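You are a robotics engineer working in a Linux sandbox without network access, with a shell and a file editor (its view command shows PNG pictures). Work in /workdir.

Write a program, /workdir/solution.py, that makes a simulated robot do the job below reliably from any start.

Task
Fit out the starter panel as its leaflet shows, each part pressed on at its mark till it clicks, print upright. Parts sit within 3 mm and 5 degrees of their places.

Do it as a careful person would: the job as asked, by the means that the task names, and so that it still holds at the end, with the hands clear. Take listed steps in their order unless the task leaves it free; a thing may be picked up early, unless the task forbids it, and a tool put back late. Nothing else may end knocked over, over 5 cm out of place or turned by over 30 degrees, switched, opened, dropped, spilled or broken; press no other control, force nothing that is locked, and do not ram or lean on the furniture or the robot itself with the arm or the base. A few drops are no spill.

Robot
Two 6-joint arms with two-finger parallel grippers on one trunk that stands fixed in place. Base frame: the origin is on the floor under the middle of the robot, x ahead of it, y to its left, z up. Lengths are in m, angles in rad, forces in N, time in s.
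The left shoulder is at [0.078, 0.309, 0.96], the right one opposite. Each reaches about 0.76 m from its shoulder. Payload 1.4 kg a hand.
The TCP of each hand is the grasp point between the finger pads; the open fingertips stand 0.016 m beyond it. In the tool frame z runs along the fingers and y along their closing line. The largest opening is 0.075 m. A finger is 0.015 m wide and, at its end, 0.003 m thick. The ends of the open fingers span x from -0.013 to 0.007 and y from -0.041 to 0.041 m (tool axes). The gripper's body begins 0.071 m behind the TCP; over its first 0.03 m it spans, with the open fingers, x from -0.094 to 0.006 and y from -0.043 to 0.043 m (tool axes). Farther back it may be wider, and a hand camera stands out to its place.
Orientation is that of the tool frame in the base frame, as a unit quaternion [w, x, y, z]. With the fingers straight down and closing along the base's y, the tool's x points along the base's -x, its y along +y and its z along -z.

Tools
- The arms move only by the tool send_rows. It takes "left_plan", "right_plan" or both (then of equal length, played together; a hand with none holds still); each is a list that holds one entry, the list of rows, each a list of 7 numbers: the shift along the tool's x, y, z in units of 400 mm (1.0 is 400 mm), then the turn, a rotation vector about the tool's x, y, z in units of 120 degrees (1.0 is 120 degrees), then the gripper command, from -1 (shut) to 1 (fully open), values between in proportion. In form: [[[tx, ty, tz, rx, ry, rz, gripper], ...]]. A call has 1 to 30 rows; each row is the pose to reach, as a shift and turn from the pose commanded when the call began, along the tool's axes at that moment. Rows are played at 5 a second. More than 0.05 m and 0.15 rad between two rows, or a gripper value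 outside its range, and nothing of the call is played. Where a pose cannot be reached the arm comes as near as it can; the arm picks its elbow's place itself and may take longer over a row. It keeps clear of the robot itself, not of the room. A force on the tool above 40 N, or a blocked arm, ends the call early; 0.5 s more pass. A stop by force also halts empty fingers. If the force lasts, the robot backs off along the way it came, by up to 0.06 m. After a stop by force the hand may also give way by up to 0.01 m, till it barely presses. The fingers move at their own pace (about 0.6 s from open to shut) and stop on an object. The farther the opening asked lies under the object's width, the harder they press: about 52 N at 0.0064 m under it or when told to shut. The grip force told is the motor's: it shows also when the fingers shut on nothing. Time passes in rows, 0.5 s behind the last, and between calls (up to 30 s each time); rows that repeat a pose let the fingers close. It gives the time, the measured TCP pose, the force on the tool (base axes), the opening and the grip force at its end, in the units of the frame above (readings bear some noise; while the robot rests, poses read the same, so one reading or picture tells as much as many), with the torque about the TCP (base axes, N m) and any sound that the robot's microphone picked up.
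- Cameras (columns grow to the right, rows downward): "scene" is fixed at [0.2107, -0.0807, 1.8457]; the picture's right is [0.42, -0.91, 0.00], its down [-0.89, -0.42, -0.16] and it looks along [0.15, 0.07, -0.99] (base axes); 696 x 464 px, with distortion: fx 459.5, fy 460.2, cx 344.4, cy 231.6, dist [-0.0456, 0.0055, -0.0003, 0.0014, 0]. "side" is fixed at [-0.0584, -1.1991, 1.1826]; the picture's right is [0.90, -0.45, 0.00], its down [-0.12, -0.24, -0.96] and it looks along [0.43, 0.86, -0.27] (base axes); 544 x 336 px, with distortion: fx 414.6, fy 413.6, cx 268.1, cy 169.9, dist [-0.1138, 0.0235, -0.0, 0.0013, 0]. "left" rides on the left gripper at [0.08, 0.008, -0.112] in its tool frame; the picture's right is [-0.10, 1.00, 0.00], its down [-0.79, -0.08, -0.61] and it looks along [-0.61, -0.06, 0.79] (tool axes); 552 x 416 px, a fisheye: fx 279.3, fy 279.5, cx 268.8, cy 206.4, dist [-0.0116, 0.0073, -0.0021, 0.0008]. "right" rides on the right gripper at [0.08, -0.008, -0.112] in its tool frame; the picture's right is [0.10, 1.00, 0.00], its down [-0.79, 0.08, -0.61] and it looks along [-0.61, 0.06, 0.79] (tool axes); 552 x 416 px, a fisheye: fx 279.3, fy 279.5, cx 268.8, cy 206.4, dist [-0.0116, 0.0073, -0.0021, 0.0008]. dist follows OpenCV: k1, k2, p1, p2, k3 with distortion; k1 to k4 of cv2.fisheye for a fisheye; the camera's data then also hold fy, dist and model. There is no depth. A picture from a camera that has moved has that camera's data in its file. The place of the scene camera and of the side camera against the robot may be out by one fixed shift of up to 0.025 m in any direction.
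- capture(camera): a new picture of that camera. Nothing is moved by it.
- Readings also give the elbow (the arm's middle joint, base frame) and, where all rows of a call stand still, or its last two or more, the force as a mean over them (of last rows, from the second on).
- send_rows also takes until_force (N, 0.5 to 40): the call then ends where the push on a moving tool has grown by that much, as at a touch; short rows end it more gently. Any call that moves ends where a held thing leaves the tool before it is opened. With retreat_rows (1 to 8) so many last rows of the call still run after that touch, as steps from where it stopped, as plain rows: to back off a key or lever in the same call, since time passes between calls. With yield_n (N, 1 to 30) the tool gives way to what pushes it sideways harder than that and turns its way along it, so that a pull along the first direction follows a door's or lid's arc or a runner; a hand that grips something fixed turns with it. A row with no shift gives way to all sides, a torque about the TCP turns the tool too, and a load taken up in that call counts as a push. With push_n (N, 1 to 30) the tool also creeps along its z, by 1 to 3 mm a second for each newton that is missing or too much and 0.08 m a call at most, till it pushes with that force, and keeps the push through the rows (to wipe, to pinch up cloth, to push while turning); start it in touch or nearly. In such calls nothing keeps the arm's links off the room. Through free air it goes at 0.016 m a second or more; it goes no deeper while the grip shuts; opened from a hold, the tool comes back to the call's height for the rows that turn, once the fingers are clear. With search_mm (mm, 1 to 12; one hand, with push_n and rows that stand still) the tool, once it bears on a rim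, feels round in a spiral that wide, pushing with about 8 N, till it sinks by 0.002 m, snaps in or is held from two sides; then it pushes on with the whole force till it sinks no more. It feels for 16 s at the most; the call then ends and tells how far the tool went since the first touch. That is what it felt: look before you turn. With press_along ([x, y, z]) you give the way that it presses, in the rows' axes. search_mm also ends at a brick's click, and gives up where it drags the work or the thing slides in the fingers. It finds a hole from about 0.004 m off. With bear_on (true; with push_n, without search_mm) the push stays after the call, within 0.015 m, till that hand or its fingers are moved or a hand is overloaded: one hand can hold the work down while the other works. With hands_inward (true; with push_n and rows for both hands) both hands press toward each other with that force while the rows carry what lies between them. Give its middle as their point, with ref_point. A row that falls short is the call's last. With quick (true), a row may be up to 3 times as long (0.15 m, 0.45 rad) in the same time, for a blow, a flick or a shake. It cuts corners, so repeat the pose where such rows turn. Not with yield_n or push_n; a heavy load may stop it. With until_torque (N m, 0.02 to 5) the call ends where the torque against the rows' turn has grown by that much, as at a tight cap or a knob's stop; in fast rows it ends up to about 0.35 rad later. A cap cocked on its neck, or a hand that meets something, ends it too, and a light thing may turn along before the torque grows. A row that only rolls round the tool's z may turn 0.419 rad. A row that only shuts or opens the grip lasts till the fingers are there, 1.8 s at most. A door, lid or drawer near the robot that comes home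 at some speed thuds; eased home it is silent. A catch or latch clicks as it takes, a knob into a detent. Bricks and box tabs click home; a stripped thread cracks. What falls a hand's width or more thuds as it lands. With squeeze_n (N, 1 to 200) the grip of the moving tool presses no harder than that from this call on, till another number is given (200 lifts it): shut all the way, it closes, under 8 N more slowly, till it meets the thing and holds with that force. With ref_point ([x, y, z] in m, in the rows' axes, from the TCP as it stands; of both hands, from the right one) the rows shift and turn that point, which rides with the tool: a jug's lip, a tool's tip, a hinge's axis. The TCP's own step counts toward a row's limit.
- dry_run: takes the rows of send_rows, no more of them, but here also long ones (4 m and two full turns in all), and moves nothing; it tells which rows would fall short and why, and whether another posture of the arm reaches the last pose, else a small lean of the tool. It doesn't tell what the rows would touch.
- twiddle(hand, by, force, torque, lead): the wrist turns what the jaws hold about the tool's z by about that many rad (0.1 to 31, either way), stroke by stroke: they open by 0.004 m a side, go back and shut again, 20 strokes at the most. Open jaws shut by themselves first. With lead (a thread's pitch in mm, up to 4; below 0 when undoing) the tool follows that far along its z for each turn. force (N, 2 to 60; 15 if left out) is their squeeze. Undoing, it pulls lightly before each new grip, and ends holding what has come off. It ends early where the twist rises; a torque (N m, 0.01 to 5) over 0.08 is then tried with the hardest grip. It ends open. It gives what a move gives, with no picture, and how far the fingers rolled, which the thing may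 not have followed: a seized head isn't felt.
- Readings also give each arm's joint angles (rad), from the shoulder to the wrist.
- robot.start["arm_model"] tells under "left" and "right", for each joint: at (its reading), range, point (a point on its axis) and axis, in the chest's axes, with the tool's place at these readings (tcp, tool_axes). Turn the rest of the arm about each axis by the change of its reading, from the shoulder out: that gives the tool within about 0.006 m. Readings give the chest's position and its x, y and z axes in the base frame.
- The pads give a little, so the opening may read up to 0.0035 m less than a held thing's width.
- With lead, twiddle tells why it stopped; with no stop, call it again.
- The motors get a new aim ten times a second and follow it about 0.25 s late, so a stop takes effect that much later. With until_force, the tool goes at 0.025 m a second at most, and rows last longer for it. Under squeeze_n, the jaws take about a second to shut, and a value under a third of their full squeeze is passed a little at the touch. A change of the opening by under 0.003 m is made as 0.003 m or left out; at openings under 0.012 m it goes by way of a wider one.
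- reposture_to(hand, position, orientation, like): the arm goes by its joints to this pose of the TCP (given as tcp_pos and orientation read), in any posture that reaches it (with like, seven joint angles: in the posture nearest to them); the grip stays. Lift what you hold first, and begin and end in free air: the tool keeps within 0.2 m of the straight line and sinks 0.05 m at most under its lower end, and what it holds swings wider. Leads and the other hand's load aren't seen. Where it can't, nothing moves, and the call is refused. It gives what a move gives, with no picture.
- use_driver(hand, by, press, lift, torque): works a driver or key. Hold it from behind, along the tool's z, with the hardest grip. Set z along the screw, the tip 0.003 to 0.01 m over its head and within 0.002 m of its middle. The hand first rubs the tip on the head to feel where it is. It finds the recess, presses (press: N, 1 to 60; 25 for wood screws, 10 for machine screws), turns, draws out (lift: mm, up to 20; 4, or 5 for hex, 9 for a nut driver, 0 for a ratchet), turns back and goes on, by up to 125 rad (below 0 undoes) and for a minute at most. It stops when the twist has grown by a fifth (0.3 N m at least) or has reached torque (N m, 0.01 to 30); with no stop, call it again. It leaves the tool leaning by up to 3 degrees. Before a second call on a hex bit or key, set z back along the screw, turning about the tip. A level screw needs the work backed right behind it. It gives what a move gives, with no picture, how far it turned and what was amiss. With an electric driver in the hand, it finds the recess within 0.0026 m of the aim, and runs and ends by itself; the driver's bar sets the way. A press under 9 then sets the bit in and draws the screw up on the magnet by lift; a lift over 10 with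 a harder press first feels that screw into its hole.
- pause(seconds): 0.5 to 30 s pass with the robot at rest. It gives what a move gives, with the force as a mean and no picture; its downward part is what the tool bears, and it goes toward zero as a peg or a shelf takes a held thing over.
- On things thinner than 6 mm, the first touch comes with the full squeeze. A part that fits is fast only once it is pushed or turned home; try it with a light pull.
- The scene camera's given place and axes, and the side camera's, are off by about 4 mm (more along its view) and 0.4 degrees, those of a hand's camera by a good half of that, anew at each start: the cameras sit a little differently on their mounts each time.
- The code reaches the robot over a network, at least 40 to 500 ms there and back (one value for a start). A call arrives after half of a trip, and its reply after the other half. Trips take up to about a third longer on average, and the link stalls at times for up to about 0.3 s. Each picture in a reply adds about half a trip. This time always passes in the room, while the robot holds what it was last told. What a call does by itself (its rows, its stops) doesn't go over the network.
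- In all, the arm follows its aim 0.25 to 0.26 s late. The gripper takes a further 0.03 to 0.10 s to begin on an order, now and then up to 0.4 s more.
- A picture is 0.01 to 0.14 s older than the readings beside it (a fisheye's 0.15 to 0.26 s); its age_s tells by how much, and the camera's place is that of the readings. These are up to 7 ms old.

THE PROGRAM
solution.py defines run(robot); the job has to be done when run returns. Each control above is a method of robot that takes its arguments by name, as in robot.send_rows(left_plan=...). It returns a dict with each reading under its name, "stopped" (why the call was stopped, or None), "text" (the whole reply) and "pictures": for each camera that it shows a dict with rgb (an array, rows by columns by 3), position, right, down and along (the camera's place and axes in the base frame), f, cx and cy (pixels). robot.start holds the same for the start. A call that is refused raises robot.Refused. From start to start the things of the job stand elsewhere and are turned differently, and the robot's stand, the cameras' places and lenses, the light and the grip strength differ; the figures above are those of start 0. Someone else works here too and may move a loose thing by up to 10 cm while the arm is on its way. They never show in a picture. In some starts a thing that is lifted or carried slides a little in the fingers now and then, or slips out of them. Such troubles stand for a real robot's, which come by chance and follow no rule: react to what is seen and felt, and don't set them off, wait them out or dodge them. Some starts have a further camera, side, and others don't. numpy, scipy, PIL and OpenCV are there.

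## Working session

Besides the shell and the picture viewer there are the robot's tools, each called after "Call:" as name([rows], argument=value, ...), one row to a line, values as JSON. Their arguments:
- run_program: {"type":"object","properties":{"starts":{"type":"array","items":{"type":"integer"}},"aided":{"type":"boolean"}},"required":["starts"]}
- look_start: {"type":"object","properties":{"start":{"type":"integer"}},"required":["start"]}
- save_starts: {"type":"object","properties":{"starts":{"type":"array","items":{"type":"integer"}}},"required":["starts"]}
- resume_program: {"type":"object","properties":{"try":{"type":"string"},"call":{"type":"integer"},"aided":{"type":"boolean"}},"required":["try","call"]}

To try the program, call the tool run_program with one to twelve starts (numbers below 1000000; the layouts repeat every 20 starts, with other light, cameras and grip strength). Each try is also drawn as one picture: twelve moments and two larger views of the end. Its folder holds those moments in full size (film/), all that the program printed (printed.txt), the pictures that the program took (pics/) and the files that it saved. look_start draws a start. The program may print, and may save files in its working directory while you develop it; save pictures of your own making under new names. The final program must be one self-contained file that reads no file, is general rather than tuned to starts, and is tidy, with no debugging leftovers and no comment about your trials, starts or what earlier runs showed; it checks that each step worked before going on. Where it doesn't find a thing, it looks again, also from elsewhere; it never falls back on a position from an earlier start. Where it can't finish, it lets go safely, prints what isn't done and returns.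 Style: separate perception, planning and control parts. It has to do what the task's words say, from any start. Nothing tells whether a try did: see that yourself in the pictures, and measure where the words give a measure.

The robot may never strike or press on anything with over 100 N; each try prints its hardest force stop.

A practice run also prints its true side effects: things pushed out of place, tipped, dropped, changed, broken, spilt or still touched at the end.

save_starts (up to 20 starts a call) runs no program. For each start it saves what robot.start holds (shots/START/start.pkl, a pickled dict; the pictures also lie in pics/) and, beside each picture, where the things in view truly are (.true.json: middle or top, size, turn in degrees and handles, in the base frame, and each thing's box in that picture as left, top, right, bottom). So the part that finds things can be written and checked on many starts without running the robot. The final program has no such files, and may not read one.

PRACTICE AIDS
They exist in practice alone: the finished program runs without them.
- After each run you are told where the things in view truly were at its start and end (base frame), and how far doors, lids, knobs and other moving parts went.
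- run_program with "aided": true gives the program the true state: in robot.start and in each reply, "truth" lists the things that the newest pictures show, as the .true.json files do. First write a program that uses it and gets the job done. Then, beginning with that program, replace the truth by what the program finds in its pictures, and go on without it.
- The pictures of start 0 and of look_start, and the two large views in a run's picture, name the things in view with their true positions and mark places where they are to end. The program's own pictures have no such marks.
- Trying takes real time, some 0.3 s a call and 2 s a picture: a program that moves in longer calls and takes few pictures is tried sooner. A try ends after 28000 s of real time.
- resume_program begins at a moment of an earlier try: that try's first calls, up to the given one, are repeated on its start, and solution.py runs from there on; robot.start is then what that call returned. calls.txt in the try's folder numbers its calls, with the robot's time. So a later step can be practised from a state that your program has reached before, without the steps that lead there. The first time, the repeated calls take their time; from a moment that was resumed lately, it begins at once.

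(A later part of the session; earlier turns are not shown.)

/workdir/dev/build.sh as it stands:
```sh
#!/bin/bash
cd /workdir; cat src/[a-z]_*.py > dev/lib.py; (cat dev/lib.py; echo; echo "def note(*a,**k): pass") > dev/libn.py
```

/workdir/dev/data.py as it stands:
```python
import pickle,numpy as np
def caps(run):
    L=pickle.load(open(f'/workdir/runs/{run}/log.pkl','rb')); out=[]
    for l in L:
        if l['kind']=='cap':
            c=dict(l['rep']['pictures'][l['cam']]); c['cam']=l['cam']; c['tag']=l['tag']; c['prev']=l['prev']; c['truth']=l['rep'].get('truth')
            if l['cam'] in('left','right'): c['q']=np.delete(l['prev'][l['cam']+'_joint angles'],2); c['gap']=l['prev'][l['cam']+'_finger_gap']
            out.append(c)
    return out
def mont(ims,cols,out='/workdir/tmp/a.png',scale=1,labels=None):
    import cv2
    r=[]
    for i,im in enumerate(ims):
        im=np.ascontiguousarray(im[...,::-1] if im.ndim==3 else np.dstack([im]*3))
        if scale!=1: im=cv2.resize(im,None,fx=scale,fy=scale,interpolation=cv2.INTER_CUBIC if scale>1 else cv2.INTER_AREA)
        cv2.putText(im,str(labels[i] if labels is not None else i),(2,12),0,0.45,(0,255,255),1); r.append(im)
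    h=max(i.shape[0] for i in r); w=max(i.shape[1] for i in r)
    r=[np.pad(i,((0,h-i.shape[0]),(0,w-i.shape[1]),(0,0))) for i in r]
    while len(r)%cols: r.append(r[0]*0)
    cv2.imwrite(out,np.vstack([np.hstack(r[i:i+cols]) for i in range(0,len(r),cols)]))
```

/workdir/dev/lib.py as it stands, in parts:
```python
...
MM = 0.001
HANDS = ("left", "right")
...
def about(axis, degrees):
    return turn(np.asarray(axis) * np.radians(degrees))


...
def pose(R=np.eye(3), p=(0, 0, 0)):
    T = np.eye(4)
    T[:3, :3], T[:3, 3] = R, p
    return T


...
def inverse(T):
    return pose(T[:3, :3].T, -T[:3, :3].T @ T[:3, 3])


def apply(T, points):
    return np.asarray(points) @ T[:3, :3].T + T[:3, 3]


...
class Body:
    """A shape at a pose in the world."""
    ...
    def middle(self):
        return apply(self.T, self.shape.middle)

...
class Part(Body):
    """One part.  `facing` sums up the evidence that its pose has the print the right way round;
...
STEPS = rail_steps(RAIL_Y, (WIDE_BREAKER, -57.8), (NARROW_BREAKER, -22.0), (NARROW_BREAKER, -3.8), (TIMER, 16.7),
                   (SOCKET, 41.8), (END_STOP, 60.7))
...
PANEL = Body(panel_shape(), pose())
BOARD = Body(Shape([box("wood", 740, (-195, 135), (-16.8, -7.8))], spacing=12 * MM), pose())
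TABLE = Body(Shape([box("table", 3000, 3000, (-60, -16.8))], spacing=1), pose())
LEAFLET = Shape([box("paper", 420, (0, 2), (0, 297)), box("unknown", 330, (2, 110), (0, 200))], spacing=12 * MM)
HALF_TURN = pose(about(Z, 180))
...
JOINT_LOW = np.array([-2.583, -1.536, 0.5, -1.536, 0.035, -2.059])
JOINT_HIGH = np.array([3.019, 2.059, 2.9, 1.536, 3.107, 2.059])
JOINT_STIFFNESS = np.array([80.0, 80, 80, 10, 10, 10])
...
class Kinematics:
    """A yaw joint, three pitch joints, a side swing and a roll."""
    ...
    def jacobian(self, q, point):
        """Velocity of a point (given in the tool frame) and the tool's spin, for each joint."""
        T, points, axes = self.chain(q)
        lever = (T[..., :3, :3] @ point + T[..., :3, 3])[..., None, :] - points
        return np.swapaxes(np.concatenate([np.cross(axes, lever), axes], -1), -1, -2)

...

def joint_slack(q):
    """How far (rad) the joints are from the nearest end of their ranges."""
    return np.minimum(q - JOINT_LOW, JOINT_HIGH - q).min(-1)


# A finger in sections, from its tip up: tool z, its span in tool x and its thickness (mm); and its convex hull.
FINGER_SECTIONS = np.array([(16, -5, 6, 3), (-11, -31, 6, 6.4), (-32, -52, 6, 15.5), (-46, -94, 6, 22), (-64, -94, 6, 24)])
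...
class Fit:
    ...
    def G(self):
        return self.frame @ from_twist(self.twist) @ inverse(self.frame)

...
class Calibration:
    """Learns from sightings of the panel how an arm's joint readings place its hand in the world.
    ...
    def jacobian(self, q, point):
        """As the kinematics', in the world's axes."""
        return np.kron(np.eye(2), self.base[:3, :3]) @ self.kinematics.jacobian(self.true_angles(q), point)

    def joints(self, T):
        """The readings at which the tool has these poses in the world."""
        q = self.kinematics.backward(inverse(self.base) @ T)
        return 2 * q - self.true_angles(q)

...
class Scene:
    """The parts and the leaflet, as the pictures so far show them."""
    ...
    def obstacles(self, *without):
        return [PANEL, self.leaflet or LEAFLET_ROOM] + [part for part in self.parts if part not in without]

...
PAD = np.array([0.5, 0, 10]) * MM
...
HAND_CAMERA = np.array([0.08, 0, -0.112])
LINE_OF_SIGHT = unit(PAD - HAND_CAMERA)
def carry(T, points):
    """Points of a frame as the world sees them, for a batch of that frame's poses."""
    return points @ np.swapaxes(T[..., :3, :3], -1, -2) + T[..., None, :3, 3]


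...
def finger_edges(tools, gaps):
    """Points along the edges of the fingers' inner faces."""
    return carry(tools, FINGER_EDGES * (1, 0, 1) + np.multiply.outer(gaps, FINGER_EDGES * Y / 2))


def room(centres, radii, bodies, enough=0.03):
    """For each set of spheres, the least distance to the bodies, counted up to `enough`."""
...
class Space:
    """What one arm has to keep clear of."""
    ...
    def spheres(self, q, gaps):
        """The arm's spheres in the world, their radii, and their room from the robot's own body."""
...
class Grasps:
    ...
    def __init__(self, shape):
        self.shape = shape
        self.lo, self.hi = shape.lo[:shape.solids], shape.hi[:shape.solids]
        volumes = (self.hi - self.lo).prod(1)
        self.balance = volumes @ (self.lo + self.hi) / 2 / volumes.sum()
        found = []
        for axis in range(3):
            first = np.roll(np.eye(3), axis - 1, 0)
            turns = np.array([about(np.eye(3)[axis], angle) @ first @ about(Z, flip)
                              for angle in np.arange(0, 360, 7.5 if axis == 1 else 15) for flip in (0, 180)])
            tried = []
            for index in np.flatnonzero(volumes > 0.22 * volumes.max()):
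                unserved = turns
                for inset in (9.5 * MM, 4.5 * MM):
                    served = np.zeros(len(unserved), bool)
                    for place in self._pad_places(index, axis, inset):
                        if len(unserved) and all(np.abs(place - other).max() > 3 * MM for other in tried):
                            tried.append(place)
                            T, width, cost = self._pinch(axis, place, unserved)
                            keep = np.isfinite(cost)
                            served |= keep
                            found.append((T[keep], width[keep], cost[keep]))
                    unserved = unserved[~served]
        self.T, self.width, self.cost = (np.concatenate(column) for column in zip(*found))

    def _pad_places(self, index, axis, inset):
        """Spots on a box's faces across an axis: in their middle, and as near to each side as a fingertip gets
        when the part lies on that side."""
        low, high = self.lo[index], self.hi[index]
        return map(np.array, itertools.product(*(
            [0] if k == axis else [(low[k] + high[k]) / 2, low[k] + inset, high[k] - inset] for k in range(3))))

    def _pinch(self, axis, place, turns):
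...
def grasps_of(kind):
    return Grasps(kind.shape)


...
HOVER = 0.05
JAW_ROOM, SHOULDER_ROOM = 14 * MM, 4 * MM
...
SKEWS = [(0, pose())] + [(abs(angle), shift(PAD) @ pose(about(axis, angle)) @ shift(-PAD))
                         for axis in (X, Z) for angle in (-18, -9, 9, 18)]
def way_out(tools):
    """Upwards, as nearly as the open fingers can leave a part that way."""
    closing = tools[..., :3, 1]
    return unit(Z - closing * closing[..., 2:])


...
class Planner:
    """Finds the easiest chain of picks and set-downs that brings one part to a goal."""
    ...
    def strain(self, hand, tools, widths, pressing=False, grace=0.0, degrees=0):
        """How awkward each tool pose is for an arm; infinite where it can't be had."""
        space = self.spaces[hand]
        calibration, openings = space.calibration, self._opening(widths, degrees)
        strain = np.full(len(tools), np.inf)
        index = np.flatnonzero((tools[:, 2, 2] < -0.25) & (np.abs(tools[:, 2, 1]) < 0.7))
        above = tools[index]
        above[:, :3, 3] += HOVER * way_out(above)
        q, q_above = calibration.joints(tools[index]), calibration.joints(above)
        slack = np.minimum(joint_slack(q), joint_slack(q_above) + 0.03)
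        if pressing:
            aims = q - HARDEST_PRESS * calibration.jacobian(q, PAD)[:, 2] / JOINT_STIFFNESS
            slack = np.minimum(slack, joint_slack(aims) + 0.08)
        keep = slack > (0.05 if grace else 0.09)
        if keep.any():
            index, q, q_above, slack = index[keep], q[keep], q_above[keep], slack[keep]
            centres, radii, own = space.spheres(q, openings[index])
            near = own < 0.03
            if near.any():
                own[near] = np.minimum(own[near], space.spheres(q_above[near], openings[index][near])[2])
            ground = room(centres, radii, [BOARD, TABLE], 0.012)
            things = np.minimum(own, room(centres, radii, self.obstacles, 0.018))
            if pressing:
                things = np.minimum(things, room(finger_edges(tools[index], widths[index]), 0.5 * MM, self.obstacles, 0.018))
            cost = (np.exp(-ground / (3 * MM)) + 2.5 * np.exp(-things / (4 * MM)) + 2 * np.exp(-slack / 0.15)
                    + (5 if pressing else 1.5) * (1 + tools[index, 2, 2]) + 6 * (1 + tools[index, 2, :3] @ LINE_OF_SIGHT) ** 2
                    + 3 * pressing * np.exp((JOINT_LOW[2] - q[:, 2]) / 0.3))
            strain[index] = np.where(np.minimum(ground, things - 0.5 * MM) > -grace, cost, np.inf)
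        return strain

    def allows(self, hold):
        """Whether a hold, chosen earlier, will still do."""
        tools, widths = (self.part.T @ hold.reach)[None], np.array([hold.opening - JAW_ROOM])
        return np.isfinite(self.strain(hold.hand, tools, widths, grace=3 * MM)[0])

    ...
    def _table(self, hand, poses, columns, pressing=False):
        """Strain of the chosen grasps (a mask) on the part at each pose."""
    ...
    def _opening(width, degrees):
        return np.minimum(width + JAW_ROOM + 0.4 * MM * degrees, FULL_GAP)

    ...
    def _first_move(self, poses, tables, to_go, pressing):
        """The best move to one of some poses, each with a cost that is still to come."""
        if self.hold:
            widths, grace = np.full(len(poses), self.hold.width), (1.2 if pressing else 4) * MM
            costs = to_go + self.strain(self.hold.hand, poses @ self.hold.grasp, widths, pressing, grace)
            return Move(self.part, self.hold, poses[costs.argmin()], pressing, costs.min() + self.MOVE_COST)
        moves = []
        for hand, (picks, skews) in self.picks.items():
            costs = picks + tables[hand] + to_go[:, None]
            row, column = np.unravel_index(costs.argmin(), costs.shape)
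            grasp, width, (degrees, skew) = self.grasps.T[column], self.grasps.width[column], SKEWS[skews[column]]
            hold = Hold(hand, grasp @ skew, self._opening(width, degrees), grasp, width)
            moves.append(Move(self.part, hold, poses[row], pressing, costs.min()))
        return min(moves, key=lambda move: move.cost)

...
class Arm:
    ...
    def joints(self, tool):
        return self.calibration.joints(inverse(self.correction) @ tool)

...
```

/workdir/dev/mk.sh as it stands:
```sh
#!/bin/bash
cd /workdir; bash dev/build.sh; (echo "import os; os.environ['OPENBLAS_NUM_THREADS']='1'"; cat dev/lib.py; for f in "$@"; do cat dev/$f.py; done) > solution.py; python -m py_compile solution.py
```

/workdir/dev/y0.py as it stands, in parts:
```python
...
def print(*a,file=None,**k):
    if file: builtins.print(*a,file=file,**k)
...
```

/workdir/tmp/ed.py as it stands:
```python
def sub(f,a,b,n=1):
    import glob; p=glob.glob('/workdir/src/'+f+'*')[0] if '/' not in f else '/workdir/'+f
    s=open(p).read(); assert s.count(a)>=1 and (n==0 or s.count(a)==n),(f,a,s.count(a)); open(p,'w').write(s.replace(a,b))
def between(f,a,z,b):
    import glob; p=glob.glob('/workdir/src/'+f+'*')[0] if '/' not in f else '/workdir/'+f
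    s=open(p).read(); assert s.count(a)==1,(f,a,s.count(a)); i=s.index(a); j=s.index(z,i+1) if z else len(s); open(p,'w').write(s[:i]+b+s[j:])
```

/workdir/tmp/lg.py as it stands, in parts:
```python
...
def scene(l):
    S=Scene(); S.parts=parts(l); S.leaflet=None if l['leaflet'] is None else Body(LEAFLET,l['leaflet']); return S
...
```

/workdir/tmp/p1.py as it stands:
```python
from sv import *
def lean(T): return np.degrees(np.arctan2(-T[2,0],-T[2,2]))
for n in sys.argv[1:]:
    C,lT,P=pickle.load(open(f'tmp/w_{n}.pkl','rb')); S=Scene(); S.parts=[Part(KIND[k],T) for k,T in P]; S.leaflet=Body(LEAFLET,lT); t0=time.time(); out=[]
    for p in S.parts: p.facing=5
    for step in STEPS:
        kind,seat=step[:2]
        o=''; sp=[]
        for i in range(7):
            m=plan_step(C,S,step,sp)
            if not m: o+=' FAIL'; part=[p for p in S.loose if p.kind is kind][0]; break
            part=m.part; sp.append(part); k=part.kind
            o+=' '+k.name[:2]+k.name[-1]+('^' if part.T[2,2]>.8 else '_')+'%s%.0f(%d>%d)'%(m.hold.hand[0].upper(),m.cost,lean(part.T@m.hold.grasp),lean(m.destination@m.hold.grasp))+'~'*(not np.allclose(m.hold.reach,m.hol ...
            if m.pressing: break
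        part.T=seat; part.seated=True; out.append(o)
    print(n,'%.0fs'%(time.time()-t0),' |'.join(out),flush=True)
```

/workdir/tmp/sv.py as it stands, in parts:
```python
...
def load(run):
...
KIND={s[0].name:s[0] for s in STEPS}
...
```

```bash
cd /workdir; cat tmp/pa.txt tmp/pb.txt
```

```text
20 78s  wir_L33(34>44)~ wir_L18(14>14) wir_R12(45>-44) | nar^L20(-7>-7) nar^R16(14>14)~ nar^R8(-44>-44) | nar^L20(0>0) nar^R15(30>30) nar^R7(-44>-44) | tir^L18(0>0) tir^R14(30>30) tir^R6(-22>-22) | ret^L18(1>0) ret^R15(30>30) ret^R5(-7>-7) | enp^R8(0>0) | cor^L4(0>0) | ovy^R6(14>15) | grl_R14(53>-37) | grl_R18(1>0) grl_R14(52>-37) | grl_R16(-1>0) grl_R12(45>-45) | bll_R16(0>0) bll_R12(45>-45) | grl_R16(-7>-7) grl_R12(45>-45) | enp_R17(-13>0) enp_R12(45>-45) | cok^R5(7>7) | ory_R15(22>22) ory_R10(37>-52) | dur^R11(22>22)
21 76s  wir_L17(0>0) wir_R12(45>-44) | nar^L15(0>0) nar^R12(14>14) nar^R7(-22>-22) | nar^L10(0>0) nar^R7(-7>-7) | tir_L16(-31>52) tir^R5(-7>-7) | ret^R5(-16>-15) | enp^R6(0>0) | cor^L3(0>0) | ovy^R6(7>7) | grl_R18(0>0) grl_R14(52>-37) | grl_R19(0>0) grl_R14(52>-37) | grl_R19(0>0) grl_R12(45>-45) | bll_R11(33>-45) | grl_R16(-13>-15) grl_R12(45>-45) | enp_R18(-13>-15) enp_R12(45>-45) | cok^R4(0>0) | ory_R13(-1>0) ory_R9(37>-52) | dur^L9(7>7)
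22 92s  wir_R23(38>-45) wir_R14(-15>-15) wir_R10(-59>30) wir^L5(14>14) | nar^L31(0>0) nar^R27(67>67) | nar^L17(0>0) nar^R12(0>0) nar^R8(-44>-44) | tir^L13(0>0) tir^R10(14>14) tir^R6(-22>-22) | ret^L10(-14>-14) ret^R7(-15>-15) | enp_R20(-9>-7) enp_R16(45>-45) enp^R6(0>0) | cor^L3(0>0) | ovy^R6(7>7) | grl^R8(0>0) grl^L5(0>0) | grl^R8(-15>-14) grl^L5(0>0) | enp_R15(-21>-22)~ grl^R8(0>0) grl^L5(0>0) | bll^R7(-30>-30) | grl_R13(49>-37) | enp_R13(45>-45) | cok^R4(0>0) | ory_R10(38>-52) | dur^L9(7>7)
23 99s  wir_L12(35>-44) wir^L3(0>0) | nar^L5(0>0) | nar^L5(0>0) | tir_L14(-1>0) tir_L11(30>-59) tir^L4(0>0) | ret^L4(0>0) | enp_R18(45>-45) enp^R9(22>22) | cor^L3(0>0) | grl_R11(-14>-15) ovy^R6(14>15) | grl^L5(0>0) | grl_R18(1>0) grl_L14(45>-45) grl^L5(0>0) | FAIL | bll_R19(1>0) bll_L14(45>-45) bll^L5(0>0) | grl_R18(0>0) grl_L14(45>-45) grl^L5(0>0) | enp_R28(-4>0) enp_R23(45>-45) enp_L14(45>-44) enp^L5(0>0) | cok^R7(15>22) | ory_R13(46>-45) ory^L4(7>7) | dur^L9(7>7)
25 124s  wir_L21(0>0)~ wir_L18(0>0) wir_L18(0>0) wir_L18(0>0) wir_L18(0>0) wir_L18(0>0) wir_L18(0>0) | nar^L7(6>7) | nar^L33(15>14) nar^R28(67>67) | tir_L14(20>-59) tir^L8(15>15) | cor^L3(-15>-14) dur^L8(7>7) FAIL | enp^R9(22>22) | cor^L3(0>0) | ovy_R16(0>0)~ ovy_L10(30>-59) ovy^L3(-7>-7) | grl_R18(0>0) grl_L14(45>-45) grl^L5(0>0) | grl_R18(-6>-7) grl_L14(45>-45) grl^L5(0>0) | grl_L19(9>7) grl_L14(45>-45) grl^L5(0>0) | bll_R16(39>-45) bll^R8(0>0) bll^L5(0>0) | grl_R18(46>-45) grl^R8(0>0) grl^L5(0>0) | enp_L23(44>-45) enp_L13(-45>44) enp^L5(0>0) | cok^R6(11>15) | ory_R17(47>-45) ory^L8(22>22) | dur^L8(7>7)
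27 122s  wir_L13(34>-52) wir^L5(-15>-15) | nar^L5(0>0) | nar^L5(0>0) | tir_L15(-1>0) tir_L11(30>-59) tir^L5(0>0) | ret^L4(0>0) | enp_R20(-2>0) enp_L15(45>-45) enp^L6(7>7) | grl_R12(0>0) cor^L3(0>0) | ovy_R10(29>-59) ovy^L3(0>0) | grl_R18(0>0) grl_L14(45>-45) grl^L5(0>0) | grl_R18(-7>-7) grl_L14(45>-45) grl^L5(0>0) | grl_L18(-16>-15) grl_L14(45>-45) grl^L5(0>0) | bll_R13(40>-37) bll^L5(0>0) | grl_L14(42>-45) grl^L5(0>0) | FAIL | cok^R7(22>22) | ory_R16(-3>0) ory_L12(45>-45) ory^L4(0>0) | dur^L9(7>7)
30 81s  wir_L24(37>-45) wir_R16(45>-44) wir^R8(30>30) | nar^L14(0>0) nar^R11(0>0) nar^R8(-44>-44) | nar^L14(0>0) nar^R11(0>0) nar^R7(-22>-22) | tir_L18(10>15) tir_R12(45>-44) | ret_L15(-36>52) ret^R5(-7>-7) | enp_R23(0>0) enp_L18(45>-45) enp^L9(0>0) enp^R7(0>0) | cor^L3(0>0) | ovy^R6(7>7) | grl^R9(-37>-37) | grl^R7(-29>-30) | grl_R16(0>0) grl_R12(45>-45) | bll_R10(31>-45) | grl_R17(0>0) grl_R12(45>-45) | enp_R17(-6>0) enp_R13(45>-45) | cok^R5(15>15) | ory_R10(41>-52) | dur^L13(15>15)~
32 72s  wir_L19(43>-37) wir^L4(14>14) | nar^L7(7>7) | nar^L31(0>0) nar^R28(67>67) | tir^L8(14>15) | ret^L20(16>14) ret^R15(0>0) ret^R10(-37>-37) | enp_R13(42>-45) | cor^L3(0>0) | ovy_R14(0>0) ovy_L10(30>-59) ovy^L3(0>0) | grl^R9(14>14) grl^L5(0>0) | grl^R9(15>14) grl^L5(0>0) | grl_R18(-7>-7) grl_L14(45>-45) grl^L5(0>0) | bll^R8(-14>-14) bll^L5(0>0) | grl^R9(15>14) grl^L5(0>0) | enp_R18(-10>-15) enp_R13(45>-45) | cok^R4(7>7) | ory_R16(0>0) ory_R13(-29>60) | dur^L9(7>7)
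34 175s  wir_L21(38>-45) wir_R13(-44>45) wir^L4(0>0) | nar^L5(0>0) | nar^L6(0>0) | tir^L5(0>0) | ret^L5(7>7) | enp_R21(-7>-7) enp_L16(45>-45) enp^L7(15>15) | cor^L3(0>0) | ovy^R6(7>7) | grl_R18(2>0) grl_L14(45>-45) grl^L5(0>0) | grl_R17(44>-45) grl^R8(-14>-14) grl^L5(0>0) | grl_L18(-14>-15) grl_L14(45>-45) grl^L5(0>0) | bll^R7(-14>-14) bll^L5(0>0) | grl^R7(-14>-14) grl^L5(0>0) | enp_R28(-16>-15) enp_R23(45>-44) enp_R14(-44>45) enp^L5(0>0) | cok^R4(-15>-14) | ory_R16(1>0) ory_L13(45>-45) ory^L5(7>7) | dur^L9(7>7)
37 141s  wir_L20(23>29) wir_L15(45>-44) wir^L3(0>0) | nar^L5(0>0) | nar^L6(0>0) | tir_L16(-20>-15) tir_L12(30>-59) tir^L5(0>0) | ret^L5(8>7) | enp_R20(-6>-7) enp_L16(45>-45) enp^L7(15>15) | grl_R10(0>0) cor^L3(0>0) | ovy^R6(7>7) | grl^R8(0>0) grl^L6(-7>-7) | grl^R8(0>0) grl^L5(0>0) | grl_L16(52>-37) grl^L5(0>0) | bll_R18(-7>-7) bll_L14(45>-45) bll^L5(0>0) | grl_R18(-7>-7) grl_L14(45>-45) grl^L5(0>0) | enp_R28(42>-45)~ enp_R16(-15>-15) enp_R13(-45>44) enp^L5(0>0) | cok^R5(15>15) | ory_R17(-1>0) ory_L13(45>-45) ory^L5(7>7) | dur^L9(7>7)
```

```bash
cd /workdir; cat > tmp/p2.py <<'E'
from sv import *
def lean(T): return np.degrees(np.arctan2(-T[2,0],-T[2,2]))
for a in sys.argv[1:]:
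    n,i=map(int,a.split(',')); C,lT,P=pickle.load(open(f'tmp/w_{n}.pkl','rb')); st=STEPS[i]; lf=Body(LEAFLET,lT); fit=[Part(s.kind,s.seat) for s in STEPS[:i]]; G=grasps_of(st.kind)
    loose=[Part(KIND[k],T) for k,T in P if KIND[k] not in [s.kind for s in STEPS[:i+1]]]
    print(n,i,'panel',inverse(C['left'].base)[:3,3],'leaflet',lT[:3,3])
    for h in HANDS:
        rows={}
        for seat in [st.seat,st.seat@HALF_TURN][:1+st.kind.symmetric]:
          for T,w,c in zip(G.T,G.width,G.cost):
            t=seat@T
            if t[2,2]>-.25 or abs(t[1,1])<.9: continue
            q=C[h].joints(t); sl=np.minimum(q-JOINT_LOW,JOINT_HIGH-q); ce,ra,own=Space(C[h],[]).spheres(q[None],np.array([w+JAW_ROOM])); aims=q-31*C[h].jacobian(q,PAD)[2]/JOINT_STIFFNESS
            r=[room(ce,ra,B)[0]*1000 for B in ([lf],fit+[PANEL],loose)]+[room(finger_edges(t[None],np.array([w])),.0005,fit+[PANEL])[0]*1000]
            key=(int(np.sign(t[1,1])),round(lean(t)))
            if min(r[1],r[3])>0 and (key not in rows or min(r)>rows[key][0]): rows[key]=(min(r),'j%d %.2f aim %.2f'%(sl.argmin(),sl.min(),joint_slack(aims)),np.round(r).astype(int))
        print(' ',h[0],*['%s %s %s;'%(k,*v[1:]) for k,v in sorted(rows.items()) if float(v[1].split()[1])>-.2])
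E
python tmp/p2.py 22,1 25,2 25,4 32,2
```

```text
22 1 panel [ 0.39 -0.04  0.73] leaflet [-0.    0.22 -0.01]
  l (1, 7) j2 0.04 aim 0.14 [30  6 30  1];
  r (-1, 60) j4 0.56 aim 0.89 [30  7  0  0]; (-1, 68) j4 0.44 aim 0.79 [30  6  3  1]; (1, -60) j5 0.00 aim 0.00 [30  5  4  5]; (1, -52) j5 0.05 aim 0.05 [30  5 19  4]; (1, -45) j5 0.06 aim 0.06 [30  9 30  4]; (1, -38) j5 0.05 aim 0.05 [30  7 30  0]; (1, -30) j5 0.04 aim 0.04 [30  7 30  0]; (1, -22) j5 0.02 aim 0.02 [30  7 30  1]; (1, -15) j5 -0.00 aim -0.00 [30  7 30  1]; (1, -7) j5 -0.04 aim -0.04 [30  6 30  2]; (1, 0) j5 -0.08 aim -0.08 [30  6 30  2]; (1, 7) j5 -0.12 aim -0.12 [30  6 30  1];
25 2 panel [0.43 0.05 0.74] leaflet [ 0.05  0.2  -0.01]
  l (1, 7) j2 0.21 aim 0.30 [30  6 30  1]; (1, 15) j2 0.42 aim 0.52 [30  6 30  0];
  r (-1, 60) j4 0.64 aim 0.86 [30  7  8  0]; (-1, 68) j4 0.53 aim 0.82 [30  7  8  1]; (-1, 75) j4 0.44 aim 0.68 [30  5 12  1]; (1, -60) j5 -0.18 aim -0.18 [30  5 30  5]; (1, -52) j5 -0.11 aim -0.11 [30  6 30  4]; (1, -45) j5 -0.06 aim -0.06 [30 10 30  4]; (1, -38) j5 -0.05 aim -0.05 [30  7 30  0]; (1, -30) j5 -0.04 aim -0.04 [30  7 30  0]; (1, -22) j5 -0.05 aim -0.05 [30  7 30  1]; (1, -15) j5 -0.06 aim -0.06 [30  7 30  1]; (1, -7) j2 -0.10 aim -0.08 [30  6 30  2];
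25 4 panel [0.43 0.05 0.74] leaflet [ 0.05  0.2  -0.01]
  l (1, 15) j2 0.17 aim 0.27 [30  2 30  3];
  r (-1, 45) j2 0.77 aim 0.85 [30  3 -1  3]; (-1, 52) j4 0.71 aim 0.87 [ 30   7 -14   8]; (-1, 53) j4 0.71 aim 0.87 [ 30   7 -14   8]; (-1, 60) j4 0.59 aim 0.82 [ 30   2 -15   1]; (-1, 68) j4 0.48 aim 0.80 [ 30   2 -12   2]; (-1, 75) j4 0.37 aim 0.66 [30  2  2  5]; (1, -38) j5 0.04 aim 0.04 [30  2 -3  1]; (1, -30) j5 0.05 aim 0.05 [30  6  3  5]; (1, -23) j5 0.05 aim 0.05 [30 10 19  9]; (1, -22) j5 0.05 aim 0.05 [30 10 19  9]; (1, -15) j5 0.03 aim 0.03 [30 11 30 10]; (1, -7) j5 -0.00 aim -0.00 [30 11 30 10]; (1, 0) j5 -0.04 aim -0.04 [30 11 30 11];
32 2 panel [ 0.4  -0.01  0.74] leaflet [ 0.04  0.19 -0.01]
  l (1, 7) j2 0.19 aim 0.29 [30  6 30  1]; (1, 15) j2 0.46 aim 0.48 [30  6 30  0];
  r (-1, 60) j4 0.58 aim 0.89 [30  7 30  0]; (-1, 68) j4 0.46 aim 0.78 [30  7 30  1]; (-1, 75) j4 0.35 aim 0.65 [30  5 30  1]; (1, -60) j5 -0.12 aim -0.12 [30  5 30  5]; (1, -52) j5 -0.06 aim -0.06 [30  6 30  4]; (1, -45) j5 -0.03 aim -0.03 [30  9 30  4]; (1, -38) j5 -0.03 aim -0.03 [30  7 30  0]; (1, -30) j5 -0.04 aim -0.04 [30  7 30  0]; (1, -22) j5 -0.05 aim -0.05 [30  7 30  1]; (1, -15) j5 -0.07 aim -0.07 [30  7 30  1]; (1, -7) j5 -0.10 aim -0.10 [30  6 30  2]; (1, 0) j5 -0.13 aim -0.13 [30  6 30  2]; (1, 7) j5 -0.18 aim -0.18 [30  6 30  1];
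```

```bash
cd /workdir; ls shots | tr '\n' ' '; cat > tmp/p3.py <<'E'
from sv import *
import glob,json
def lean(T): return np.degrees(np.arctan2(-T[2,0],-T[2,2]))
XY=[]
for d in sorted(glob.glob('shots/*'),key=lambda s:int(s[6:])):
    tr=json.load(open(glob.glob(d+'/pics/*scene.true.json')[0])); tr=tr if isinstance(tr,list) else tr.get('things',tr)
    c=[t for t in tr if t['name']=='rail contactor'][0]['centre']; XY.append((round(c[0]+.055,3),round(c[1]-.185,3)))
XY=sorted(set(XY))
if len(sys.argv)>1: print(XY,{k.name:len(grasps_of(k).T) for k in KIND.values()})
rng=np.random.default_rng(1); lf=Body(LEAFLET,pose(about(X,-30),(0,.19,-.011)))
for x,y in XY:
    C={h:Calibration(Kinematics(h),inverse(pose(about(Z,-90),(x,y,.737))),pose()) for h in HANDS}; o=[]
    for c in C.values(): c.values=c.USUAL+rng.normal(size=30)*c.SIGMA*.8*(np.arange(30)//6==1)
    for i,st in enumerate(STEPS):
        if i in(9,10,11): continue
        P=Planner(C,[PANEL,lf]+[Part(s.kind,s.seat) for s in STEPS[:i]],Part(st.kind,pose())); goals=np.array([st.seat,st.seat@HALF_TURN][:1+st.kind.symmetric]); b=[]
        for h in HANDS:
            t=P._table(h,goals,True,True)+P.grasps.cost; r,c=np.unravel_index(t.argmin(),t.shape); T=goals[r]@P.grasps.T[c]; b.append((t.min(),h[0].upper()+('x' if abs(T[0,1])>.5 else '<' if T[1,1]>0 else '>')+'%d'%round(lean(T))))
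        o.append('%-8s'%('%.0f%s'%min(b)))
    print('%.2f %5.2f'%(x,y),''.join(o))
E
python tmp/p3.py v
```

```text
0 1 10 11 12 13 14 15 16 17 18 19 2 3 4 5 6 7 8 9 [(0.393, -0.05), (0.393, 0.0), (0.393, 0.05), (0.393, 0.1), (0.439, -0.029), (0.443, -0.05), (0.443, 0.05), (0.493, -0.05), (0.493, 0.0)] {'wide breaker': 764, 'narrow breaker': 712, 'timer': 717, 'relay socket': 1472, 'end stop': 1374, 'contactor': 634, 'overload relay': 806, 'grey terminal': 1384, 'blue terminal': 1384, 'green terminal': 1384, 'contact block': 692, 'orange relay': 804, 'duct cover': 736}
0.39 -0.05 2Lx15   5R<-45  5R<-45  3R<-15  2R<-15  4R<-7   1Lx0    1L<0    3L<0    4R<-15  4R<-15  1Lx0    2R<-15  5R>7    
0.39  0.00 2Lx15   4L<7    5L<7    4R<-38  2R<-15  4R<-7   1Lx0    1L<0    3L<0    3L<0    4L<0    1L<0    2R<-15  6R>7    
0.39  0.05 1L<0    3L<0    4L<0    3L<7    3L<7    4L<15   1Lx0    1L<0    2L<0    3L<0    3L<0    1L<0    3L<7    6L<7    
0.39  0.10 1L<0    3L<0    3L<0    2L<0    2L<0    3L<7    1Lx0    1L<0    2L<0    2L<0    3L<0    1L<0    2L<7    5L<7    
0.44 -0.03 3L>-23  15R>68  5R<-45  4R<-15  2R<-15  4R<-7   1Lx0    1L<0    3L<0    4R<-15  4R<-15  1L<0    2R<-15  6R>7    
0.44 -0.05 3L>-15  5R<-15  4R<-7   3R<-7   2R<-15  4R<-7   1Lx0    1L<7    4L<0    3R<-7   4R<-7   1L<0    2R<-15  6R>7    
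0.44  0.05 2Lx15   15R>68  15R>68  9R>45   8R>45   6R>22   1Lx0    1L<0    3L<0    3L<0    3L<0    1L<0    7R>38   6L<7    
0.49 -0.05 4L>-30  5R<-45  5R<-45  4R<-38  3R<-22  4R<-38  2Lx15   2L<15   4R<-15  3R<-7   3R<-7   2L<7    3R<-22  6R>15   
0.49  0.00 3L>-30  15R>68  6R<-45  5R<-38  3R<-30  5R<-38  1Lx0    2L<7    4L<0    4R<-15  4R<-7   1L<0    3R<-30  7L<22   
```

```bash
cd /workdir/tmp; cat > e22.py <<'E'
from ed import *
sub('h_','''                    for place in self._pad_places(index, axis, inset):
                        if len(unserved) and all(np.abs(place - other).max() > 3 * MM for other in tried):
                            tried.append(place)
                            T, width, cost = self._pinch(axis, place, unserved)
                            keep = np.isfinite(cost)
                            served |= keep
                            found.append((T[keep], width[keep], cost[keep]))
                    unserved = unserved[~served]
        self.T, self.width, self.cost = (np.concatenate(column) for column in zip(*found))
''','''                    for place in self._pad_places(index, axis, inset):
                        if len(unserved) and all(np.abs(place - other).max() > 3 * MM for other in tried):
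                            tried.append(place)
                            found.append(self._pinch(axis, place, unserved))
                            served |= np.isfinite(found[-1][2])
                    unserved = unserved[~served | (axis == 1) & (unserved[:, 2, 2] < -0.75)]
        T, width, cost = (np.concatenate(column) for column in zip(*found))
        self.T, self.width, self.cost = (column[np.isfinite(cost)] for column in (T, width, cost))
''')
between('d_','def joint_slack','# A finger in','''def joint_slack(q):
    """How far (rad) the joints are from the nearest end of their ranges; the roll, which needs less, counts thrice."""
    return (np.minimum(q - JOINT_LOW, JOINT_HIGH - q) * (1, 1, 1, 1, 1, 3)).min(-1)


''')
E
python e22.py; bash ../dev/mk.sh y0; cd ..; python tmp/p3.py v | cut -c1-400
```

```text
[(0.393, -0.05), (0.393, 0.0), (0.393, 0.05), (0.393, 0.1), (0.439, -0.029), (0.443, -0.05), (0.443, 0.05), (0.493, -0.05), (0.493, 0.0)] {'wide breaker': 872, 'narrow breaker': 820, 'timer': 817, 'relay socket': 1516, 'end stop': 1418, 'contactor': 734, 'overload relay': 914, 'grey terminal': 1428, 'blue terminal': 1428, 'green terminal': 1428, 'contact block': 868, 'orange relay': 980, 'duct cov
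0.39 -0.05 2Lx15   4R<-22  3R<-15  3R<-7   1R<-7   2R<-22  1Lx0    1L<0    3L<0    3R<-15  3R<-7   1Lx0    1R<-7   5R>7    
0.39  0.00 1L>-15  4L<15   4R<-22  3R<-22  2R<-15  2R<-22  1Lx0    1L<0    3L<0    3L<0    4L<0    1L<0    1R<-15  6R>7    
0.39  0.05 1L>-7   3L<0    3L<7    3L<7    3L<7    3R<-30  1Lx0    1L<0    2L<0    3L<0    3L<0    1L<0    3L<7    6L<7    
0.39  0.10 1L>0    3L<0    3L<0    2L<0    2L<0    3L<7    1Lx0    1L<0    2L<0    2L<0    3L<0    1L>0    2L<7    5L<7    
0.44 -0.03 2L>-15  4R<-22  3R<-15  3R<-15  1R<-15  3R<-22  1Lx0    1L<0    3L<0    3R<-15  3R<-7   1L<0    1R<-7   6R>7    
0.44 -0.05 2L>-15  3R<-15  3R<-7   2R<0    1R<-7   3R<-22  1Lx0    1L<7    3R<-15  3R<-7   3R<0    1L<0    1R<-7   6R>7    
0.44  0.05 1L>-7   5L<15   5L<23   5L<23   3R<-30  3R<-22  1Lx0    1L<0    3L<0    3L<0    3L<0    1L<0    3R<-30  6L<7    
0.49 -0.05 3L>-38  5R<-38  4R<-30  4R<-30  2R<-22  3R<-22  2Lx15   2R<-22  3R<-15  3R<0    3R<0    2L<7    2R<-22  6R>15   
0.49  0.00 3L>-30  5R<-45  5R<-45  4R<-38  3R<-30  4R<-30  1Lx0    2L<7    4L<0    3R<-7   3R<-7   1L>-23  3R<-30  7L<22   
```

```bash
cd /workdir/tmp; cat > e23.py <<'E'
from ed import *
between('i_','''            if pressing:
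                things''','''            strain[index] =''','''            cost = np.exp(-ground / (3 * MM)) + 2 * np.exp(-slack / 0.15) + 6 * (1 + tools[index, 2, :3] @ LINE_OF_SIGHT) ** 2
            if pressing:
                things = np.minimum(things, room(finger_edges(tools[index], widths[index]), 0.5 * MM, self.obstacles, 0.018))
                cost += 5 * (1 + tools[index, 2, 2]) + 3 * np.exp((JOINT_LOW[2] - q[:, 2]) / 0.3)
            else:
                hidden = room(carry(tools[index], np.linspace(HAND_CAMERA, PAD, 10)[1:-1]), 0, self.obstacles, 3 * MM) < 2 * MM
                cost += 1.5 * (1 + tools[index, 2, 2]) + 3 * hidden
            cost += 2.5 * np.exp(-things / (4 * MM))
''')
between('i_','''        """The cost of a blocked view''','''        for reach in''','''        """The cost of a hold like one that has failed, and of coming in askew."""
        cost = np.zeros(len(tools))
''')
E
python e23.py; bash ../dev/mk.sh y0; cd ..; cat > tmp/p4.py <<'E'
from sv import *
for n in sys.argv[1:]:
    C,lT,P=pickle.load(open(f'tmp/w_{n}.pkl','rb')); S=Scene(); S.parts=[Part(KIND[k],T) for k,T in P]; S.leaflet=Body(LEAFLET,lT)
    for p in S.parts:
        if p.T[2,2]>.9 and abs(p.middle[1])<.1: continue
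        a=Planner(C,S.obstacles(p),p).easiest_pick
        if a>7: print(n,p.kind.name,(p.middle*1000).round(),'base',apply(inverse(C['left'].base),p.middle),'up',p.T[2,:3],'%.1f alone %.1f'%(a,Planner(C,[PANEL,S.leaflet],p).easiest_pick))
E
python tmp/p4.py 20 21 22 23 25 & python tmp/p4.py 27 30 32 34 37; wait
```

```text
20 wide breaker [-197.  155.   15.] base [0.64 0.15 0.75] up [ 0.98  0.02 -0.18] 10.4 alone 10.4
22 end stop [ 108. -172.   -3.] base [ 0.22 -0.15  0.73] up [-1.    0.03 -0.01] 8.5 alone 8.5
27 end stop [  40. -174.   -3.] base [0.22 0.06 0.73] up [-1.    0.02 -0.03] inf alone inf
```

```bash
cd /workdir; cat > tmp/p5.py <<'E'
from sv import *
n,kn,k=sys.argv[1:4]
C,lT,P=pickle.load(open(f'tmp/w_{n}.pkl','rb')); S=Scene(); S.parts=[Part(KIND[k],T) for k,T in P]; S.leaflet=Body(LEAFLET,lT)
p=sorted([p for p in S.parts if p.kind.name.startswith(kn)],key=lambda p:p.middle[1])[int(k)]; G=grasps_of(p.kind); print(p.T)
for h in HANDS:
  R=[]
  for d,sk in SKEWS:
    t=p.T@G.T@sk; i=np.flatnonzero((t[:,2,2]<-.25)&(abs(t[:,2,1])<.7)); t=t[i]; a=t.copy(); a[:,:3,3]+=HOVER*way_out(a); op=Planner._opening(G.width[i],d)
    q,qa=C[h].joints(t),C[h].joints(a); sp=Space(C[h],[]); ce,ra,own=sp.spheres(q,op); oa=sp.spheres(qa,op)[2]; g=room(ce,ra,[BOARD,TABLE]); th=room(ce,ra,S.obstacles(p))
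    for j in range(len(i)): m=np.array([(joint_slack(q[j])-.09)*100,(joint_slack(qa[j])-.06)*100,own[j]*1000,oa[j]*1000,g[j]*3000,th[j]*1000]); R.append((m.min(),d,m.round(1),q[j],t[j,:3,2]))
  for r in sorted(R,key=lambda r:-r[0])[:4]: print(h[0],*r[1:])
E
python tmp/p5.py 27 end 0; python - <<'E'
import cv2
a=cv2.imread('/workdir/start0/pics/000_side.png'); b=cv2.imread('/workdir/shots/7/pics/000_scene.png'); 
import numpy as np
cv2.imwrite('/workdir/tmp/a.png',np.hstack([cv2.resize(a,(751,464)),cv2.resize(b,(696,464))]))
E
```

```text
[[ 0.02  0.99  0.13  0.04]
 [ 0.03  0.13 -0.99 -0.16]
 [-1.    0.02 -0.03 -0.  ]
 [ 0.    0.    0.    1.  ]]
l 9 [75.5 77.2  5.1 11.3 -0.1 19.6] [ 0.99  0.61  2.05  0.52  1.45 -0.42] [ 0.04 -0.12 -0.99]
l 0 [74.4 62.1 -0.2 30.   1.6  2.3] [0.71 0.76 1.93 0.7  1.29 0.84] [ 0.06 -0.35 -0.93]
l 9 [34.1 24.8  2.7 -1.5 -1.6 -0.9] [ 1.16  1.    1.52  1.11  1.74 -0.36] [-0.48 -0.04 -0.88]
l 9 [75.5 62.6  3.1 30.  -0.  -2.1] [0.69 0.75 1.95 0.69 1.3  0.98] [ 0.06 -0.35 -0.93]
r 18 [37.6 29.4 -4.6 23.5 -5.9 -3.2] [1.02 1.12 1.15 1.07 1.33 0.5 ] [ 0.06 -0.35 -0.93]
r 9 [54.3 60.9 -7.3 -0.8 -3.2  2.4] [ 1.02  0.59  2.27 -0.34  1.03 -0.64] [-0.66 -0.22 -0.72]
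r 0 [27.9 19.5 -2.  27.9 -0.5 -7.4] [0.98 1.19 1.1  1.17 1.24 0.74] [ 0.08 -0.47 -0.88]
r 18 [38.8 30.5 -8.  21.8 -6.2 -1.1] [1.03 1.11 1.17 1.06 1.33 0.5 ] [ 0.06 -0.35 -0.93]
```

View /workdir/tmp/a.png

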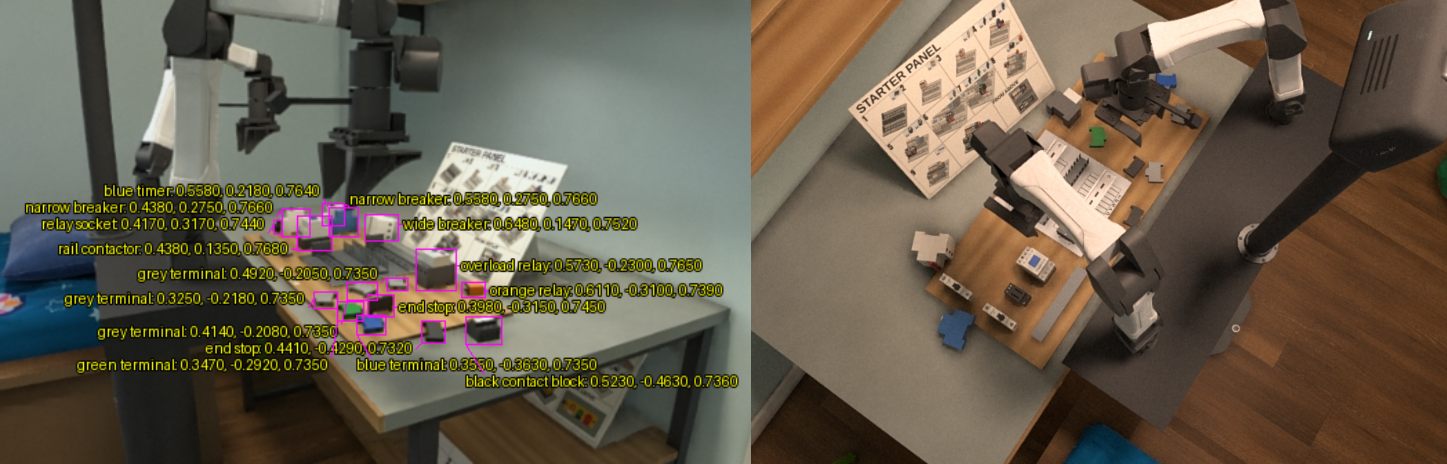

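```bash
cd /workdir/tmp; cat > e24.py <<'E'
from ed import *
between('i_','''            cost += 2.5 * np.exp(-things''','''        return strain''','''            lack = np.maximum(np.maximum(-ground, 0.5 * MM - things), 0)
            cost += 2.5 * np.exp(-things / (4 * MM)) + 6 * lack / MM
            strain[index] = np.where(lack < grace + (0.2 if pressing else 1.2) * MM, cost, np.inf)
''')
sub('i_','things = np.minimum(own, room(centres','things = np.minimum(np.maximum(own, own / 4), room(centres')
sub('i_','(1.2 if pressing else 4) * MM\n','(1 if pressing else 3) * MM\n')
sub('i_','grace=3 * MM)[0])','grace=2 * MM)[0])')
sub('i_','''infinite where it can't be had."""''','''infinite where it can't be had, even with `grace` less room."""''')
E
python e24.py; bash ../dev/mk.sh y0; cd ..; (python tmp/p1.py 23 27 22 > tmp/pa.txt & python tmp/p1.py 25 32 > tmp/pb.txt; wait); cat tmp/pa.txt tmp/pb.txt
```

```text
23 173s  wir_L11(42>-37) wir^L3(-7>-7) | nar^L5(0>0) | nar^L5(0>0) | tir_L14(-1>0) tir_L11(30>-59) tir^L4(0>0) | ret^L4(0>0) | enp_R18(45>-45) enp^R9(22>22) | cor^L3(0>0) | grl_R11(-14>-15) ovy^R6(14>15) | grl^L5(0>0) | grl_R18(-8>-7) grl_L14(45>-45) grl^L5(0>0) | grl_L29(29>29) grl_L14(45>-45) grl^L5(0>0) | bll_R19(1>0) bll_L14(45>-45) bll^L5(0>0) | grl_R18(0>0) grl_L14(45>-45) grl^L5(0>0) | enp_R24(-4>0) enp_L19(45>-45) enp^L5(0>0) | cok^R6(15>22) | ory_L13(46>-45) ory^L4(0>0) | dur^L9(7>7)
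27 169s  wir_L12(34>-52) wir^L4(-7>-7) | nar^L5(0>0) | nar^L5(0>0) | tir_L15(-1>0) tir_L11(30>-59) tir^L4(0>0) | ret^L4(0>0) | enp_R20(-2>0) enp_L15(45>-45) enp^L6(7>7) | grl_L12(-14>-15) cor^L3(0>0) | ovy_R11(37>-52) ovy^L3(0>0) | grl_L15(52>-37) grl^L5(0>0) | grl_R18(-7>-7) grl_L14(45>-45) grl^L5(0>0) | grl_L18(-16>-15) grl_L14(45>-45) grl^L5(0>0) | bll_R13(40>-37) bll^L5(0>0) | grl_L14(42>-45) grl^L5(0>0) | enp_L28(1>0)~ enp_L20(45>-45) enp^L5(0>0) | cok^R6(22>22) | ory_R15(-3>0) ory_L12(45>-45) ory^L4(0>0) | dur^L9(7>7)
22 72s  wir_R23(38>-45) wir_R14(-15>-15) wir_R10(-59>30) wir^L5(14>14) | nar^L8(14>15) | nar^L8(22>22) | tir^L9(22>22) | ret^L9(-14>-14) ret^R6(-15>-15) | enp_R18(-9>-7) enp_R14(45>-45) enp^R5(-7>-7) | cor^L3(0>0) | ovy^R6(7>7) | grl^R8(-14>-14) grl^L5(0>0) | grl^R7(-30>-30) | grl^R6(-22>-22) | bll^R6(-22>-22) | grl_R12(42>-45) | enp_R21(-1>0)~ enp_R12(45>-45) | cok^R3(0>0) | ory_R9(38>-52) | dur^L9(7>7)
25 144s  wir_L19(37>-45) wir_R11(-45>44) | nar^L7(14>15) | nar^L7(14>15) | tir_L14(20>-59) tir^L8(15>15) | ret^L13(30>30) ret^R6(-22>-22) | enp^R5(-22>-22) | cor^L3(0>0) | ovy_R16(0>0)~ ovy_L10(22>-67) ovy^L3(0>0) | grl_L18(0>0) grl_L14(45>-45) grl^L5(0>0) | grl_R18(-6>-7) grl_L14(45>-45) grl^L5(0>0) | grl_L19(9>7) grl_L14(45>-45) grl^L5(0>0) | bll_R17(39>-45) bll^R7(0>0) bll^L5(0>0) | grl_R18(46>-45) grl^R7(-14>-14) grl^L5(0>0) | enp_R22(45>-45) enp^R8(-14>-14) enp^L6(0>0) | cok^R6(11>15) | ory_R11(47>-45) | dur^L9(7>7)
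32 55s  wir_L15(43>-37) wir^L4(-7>-7) | nar^L7(14>15) | nar^L7(14>15) | tir^L8(22>22) | ret^L11(16>14) ret^R6(-15>-15) | enp_R12(42>-45) | cor^L3(0>0) | ovy_R14(0>0) ovy_L10(22>-67) ovy^L3(0>0) | grl^R8(-14>-14) grl^L5(0>0) | grl^R8(-15>-14) grl^L6(0>0) | grl_R18(-7>-7) grl_L14(45>-45) grl^L5(0>0) | bll^R8(-14>-14) bll^L5(0>0) | grl^R8(-37>-37) | enp_R17(-10>-15) enp_R13(45>-45) | cok^R4(7>7) | ory_R9(38>-52) | dur^L9(7>7)
```

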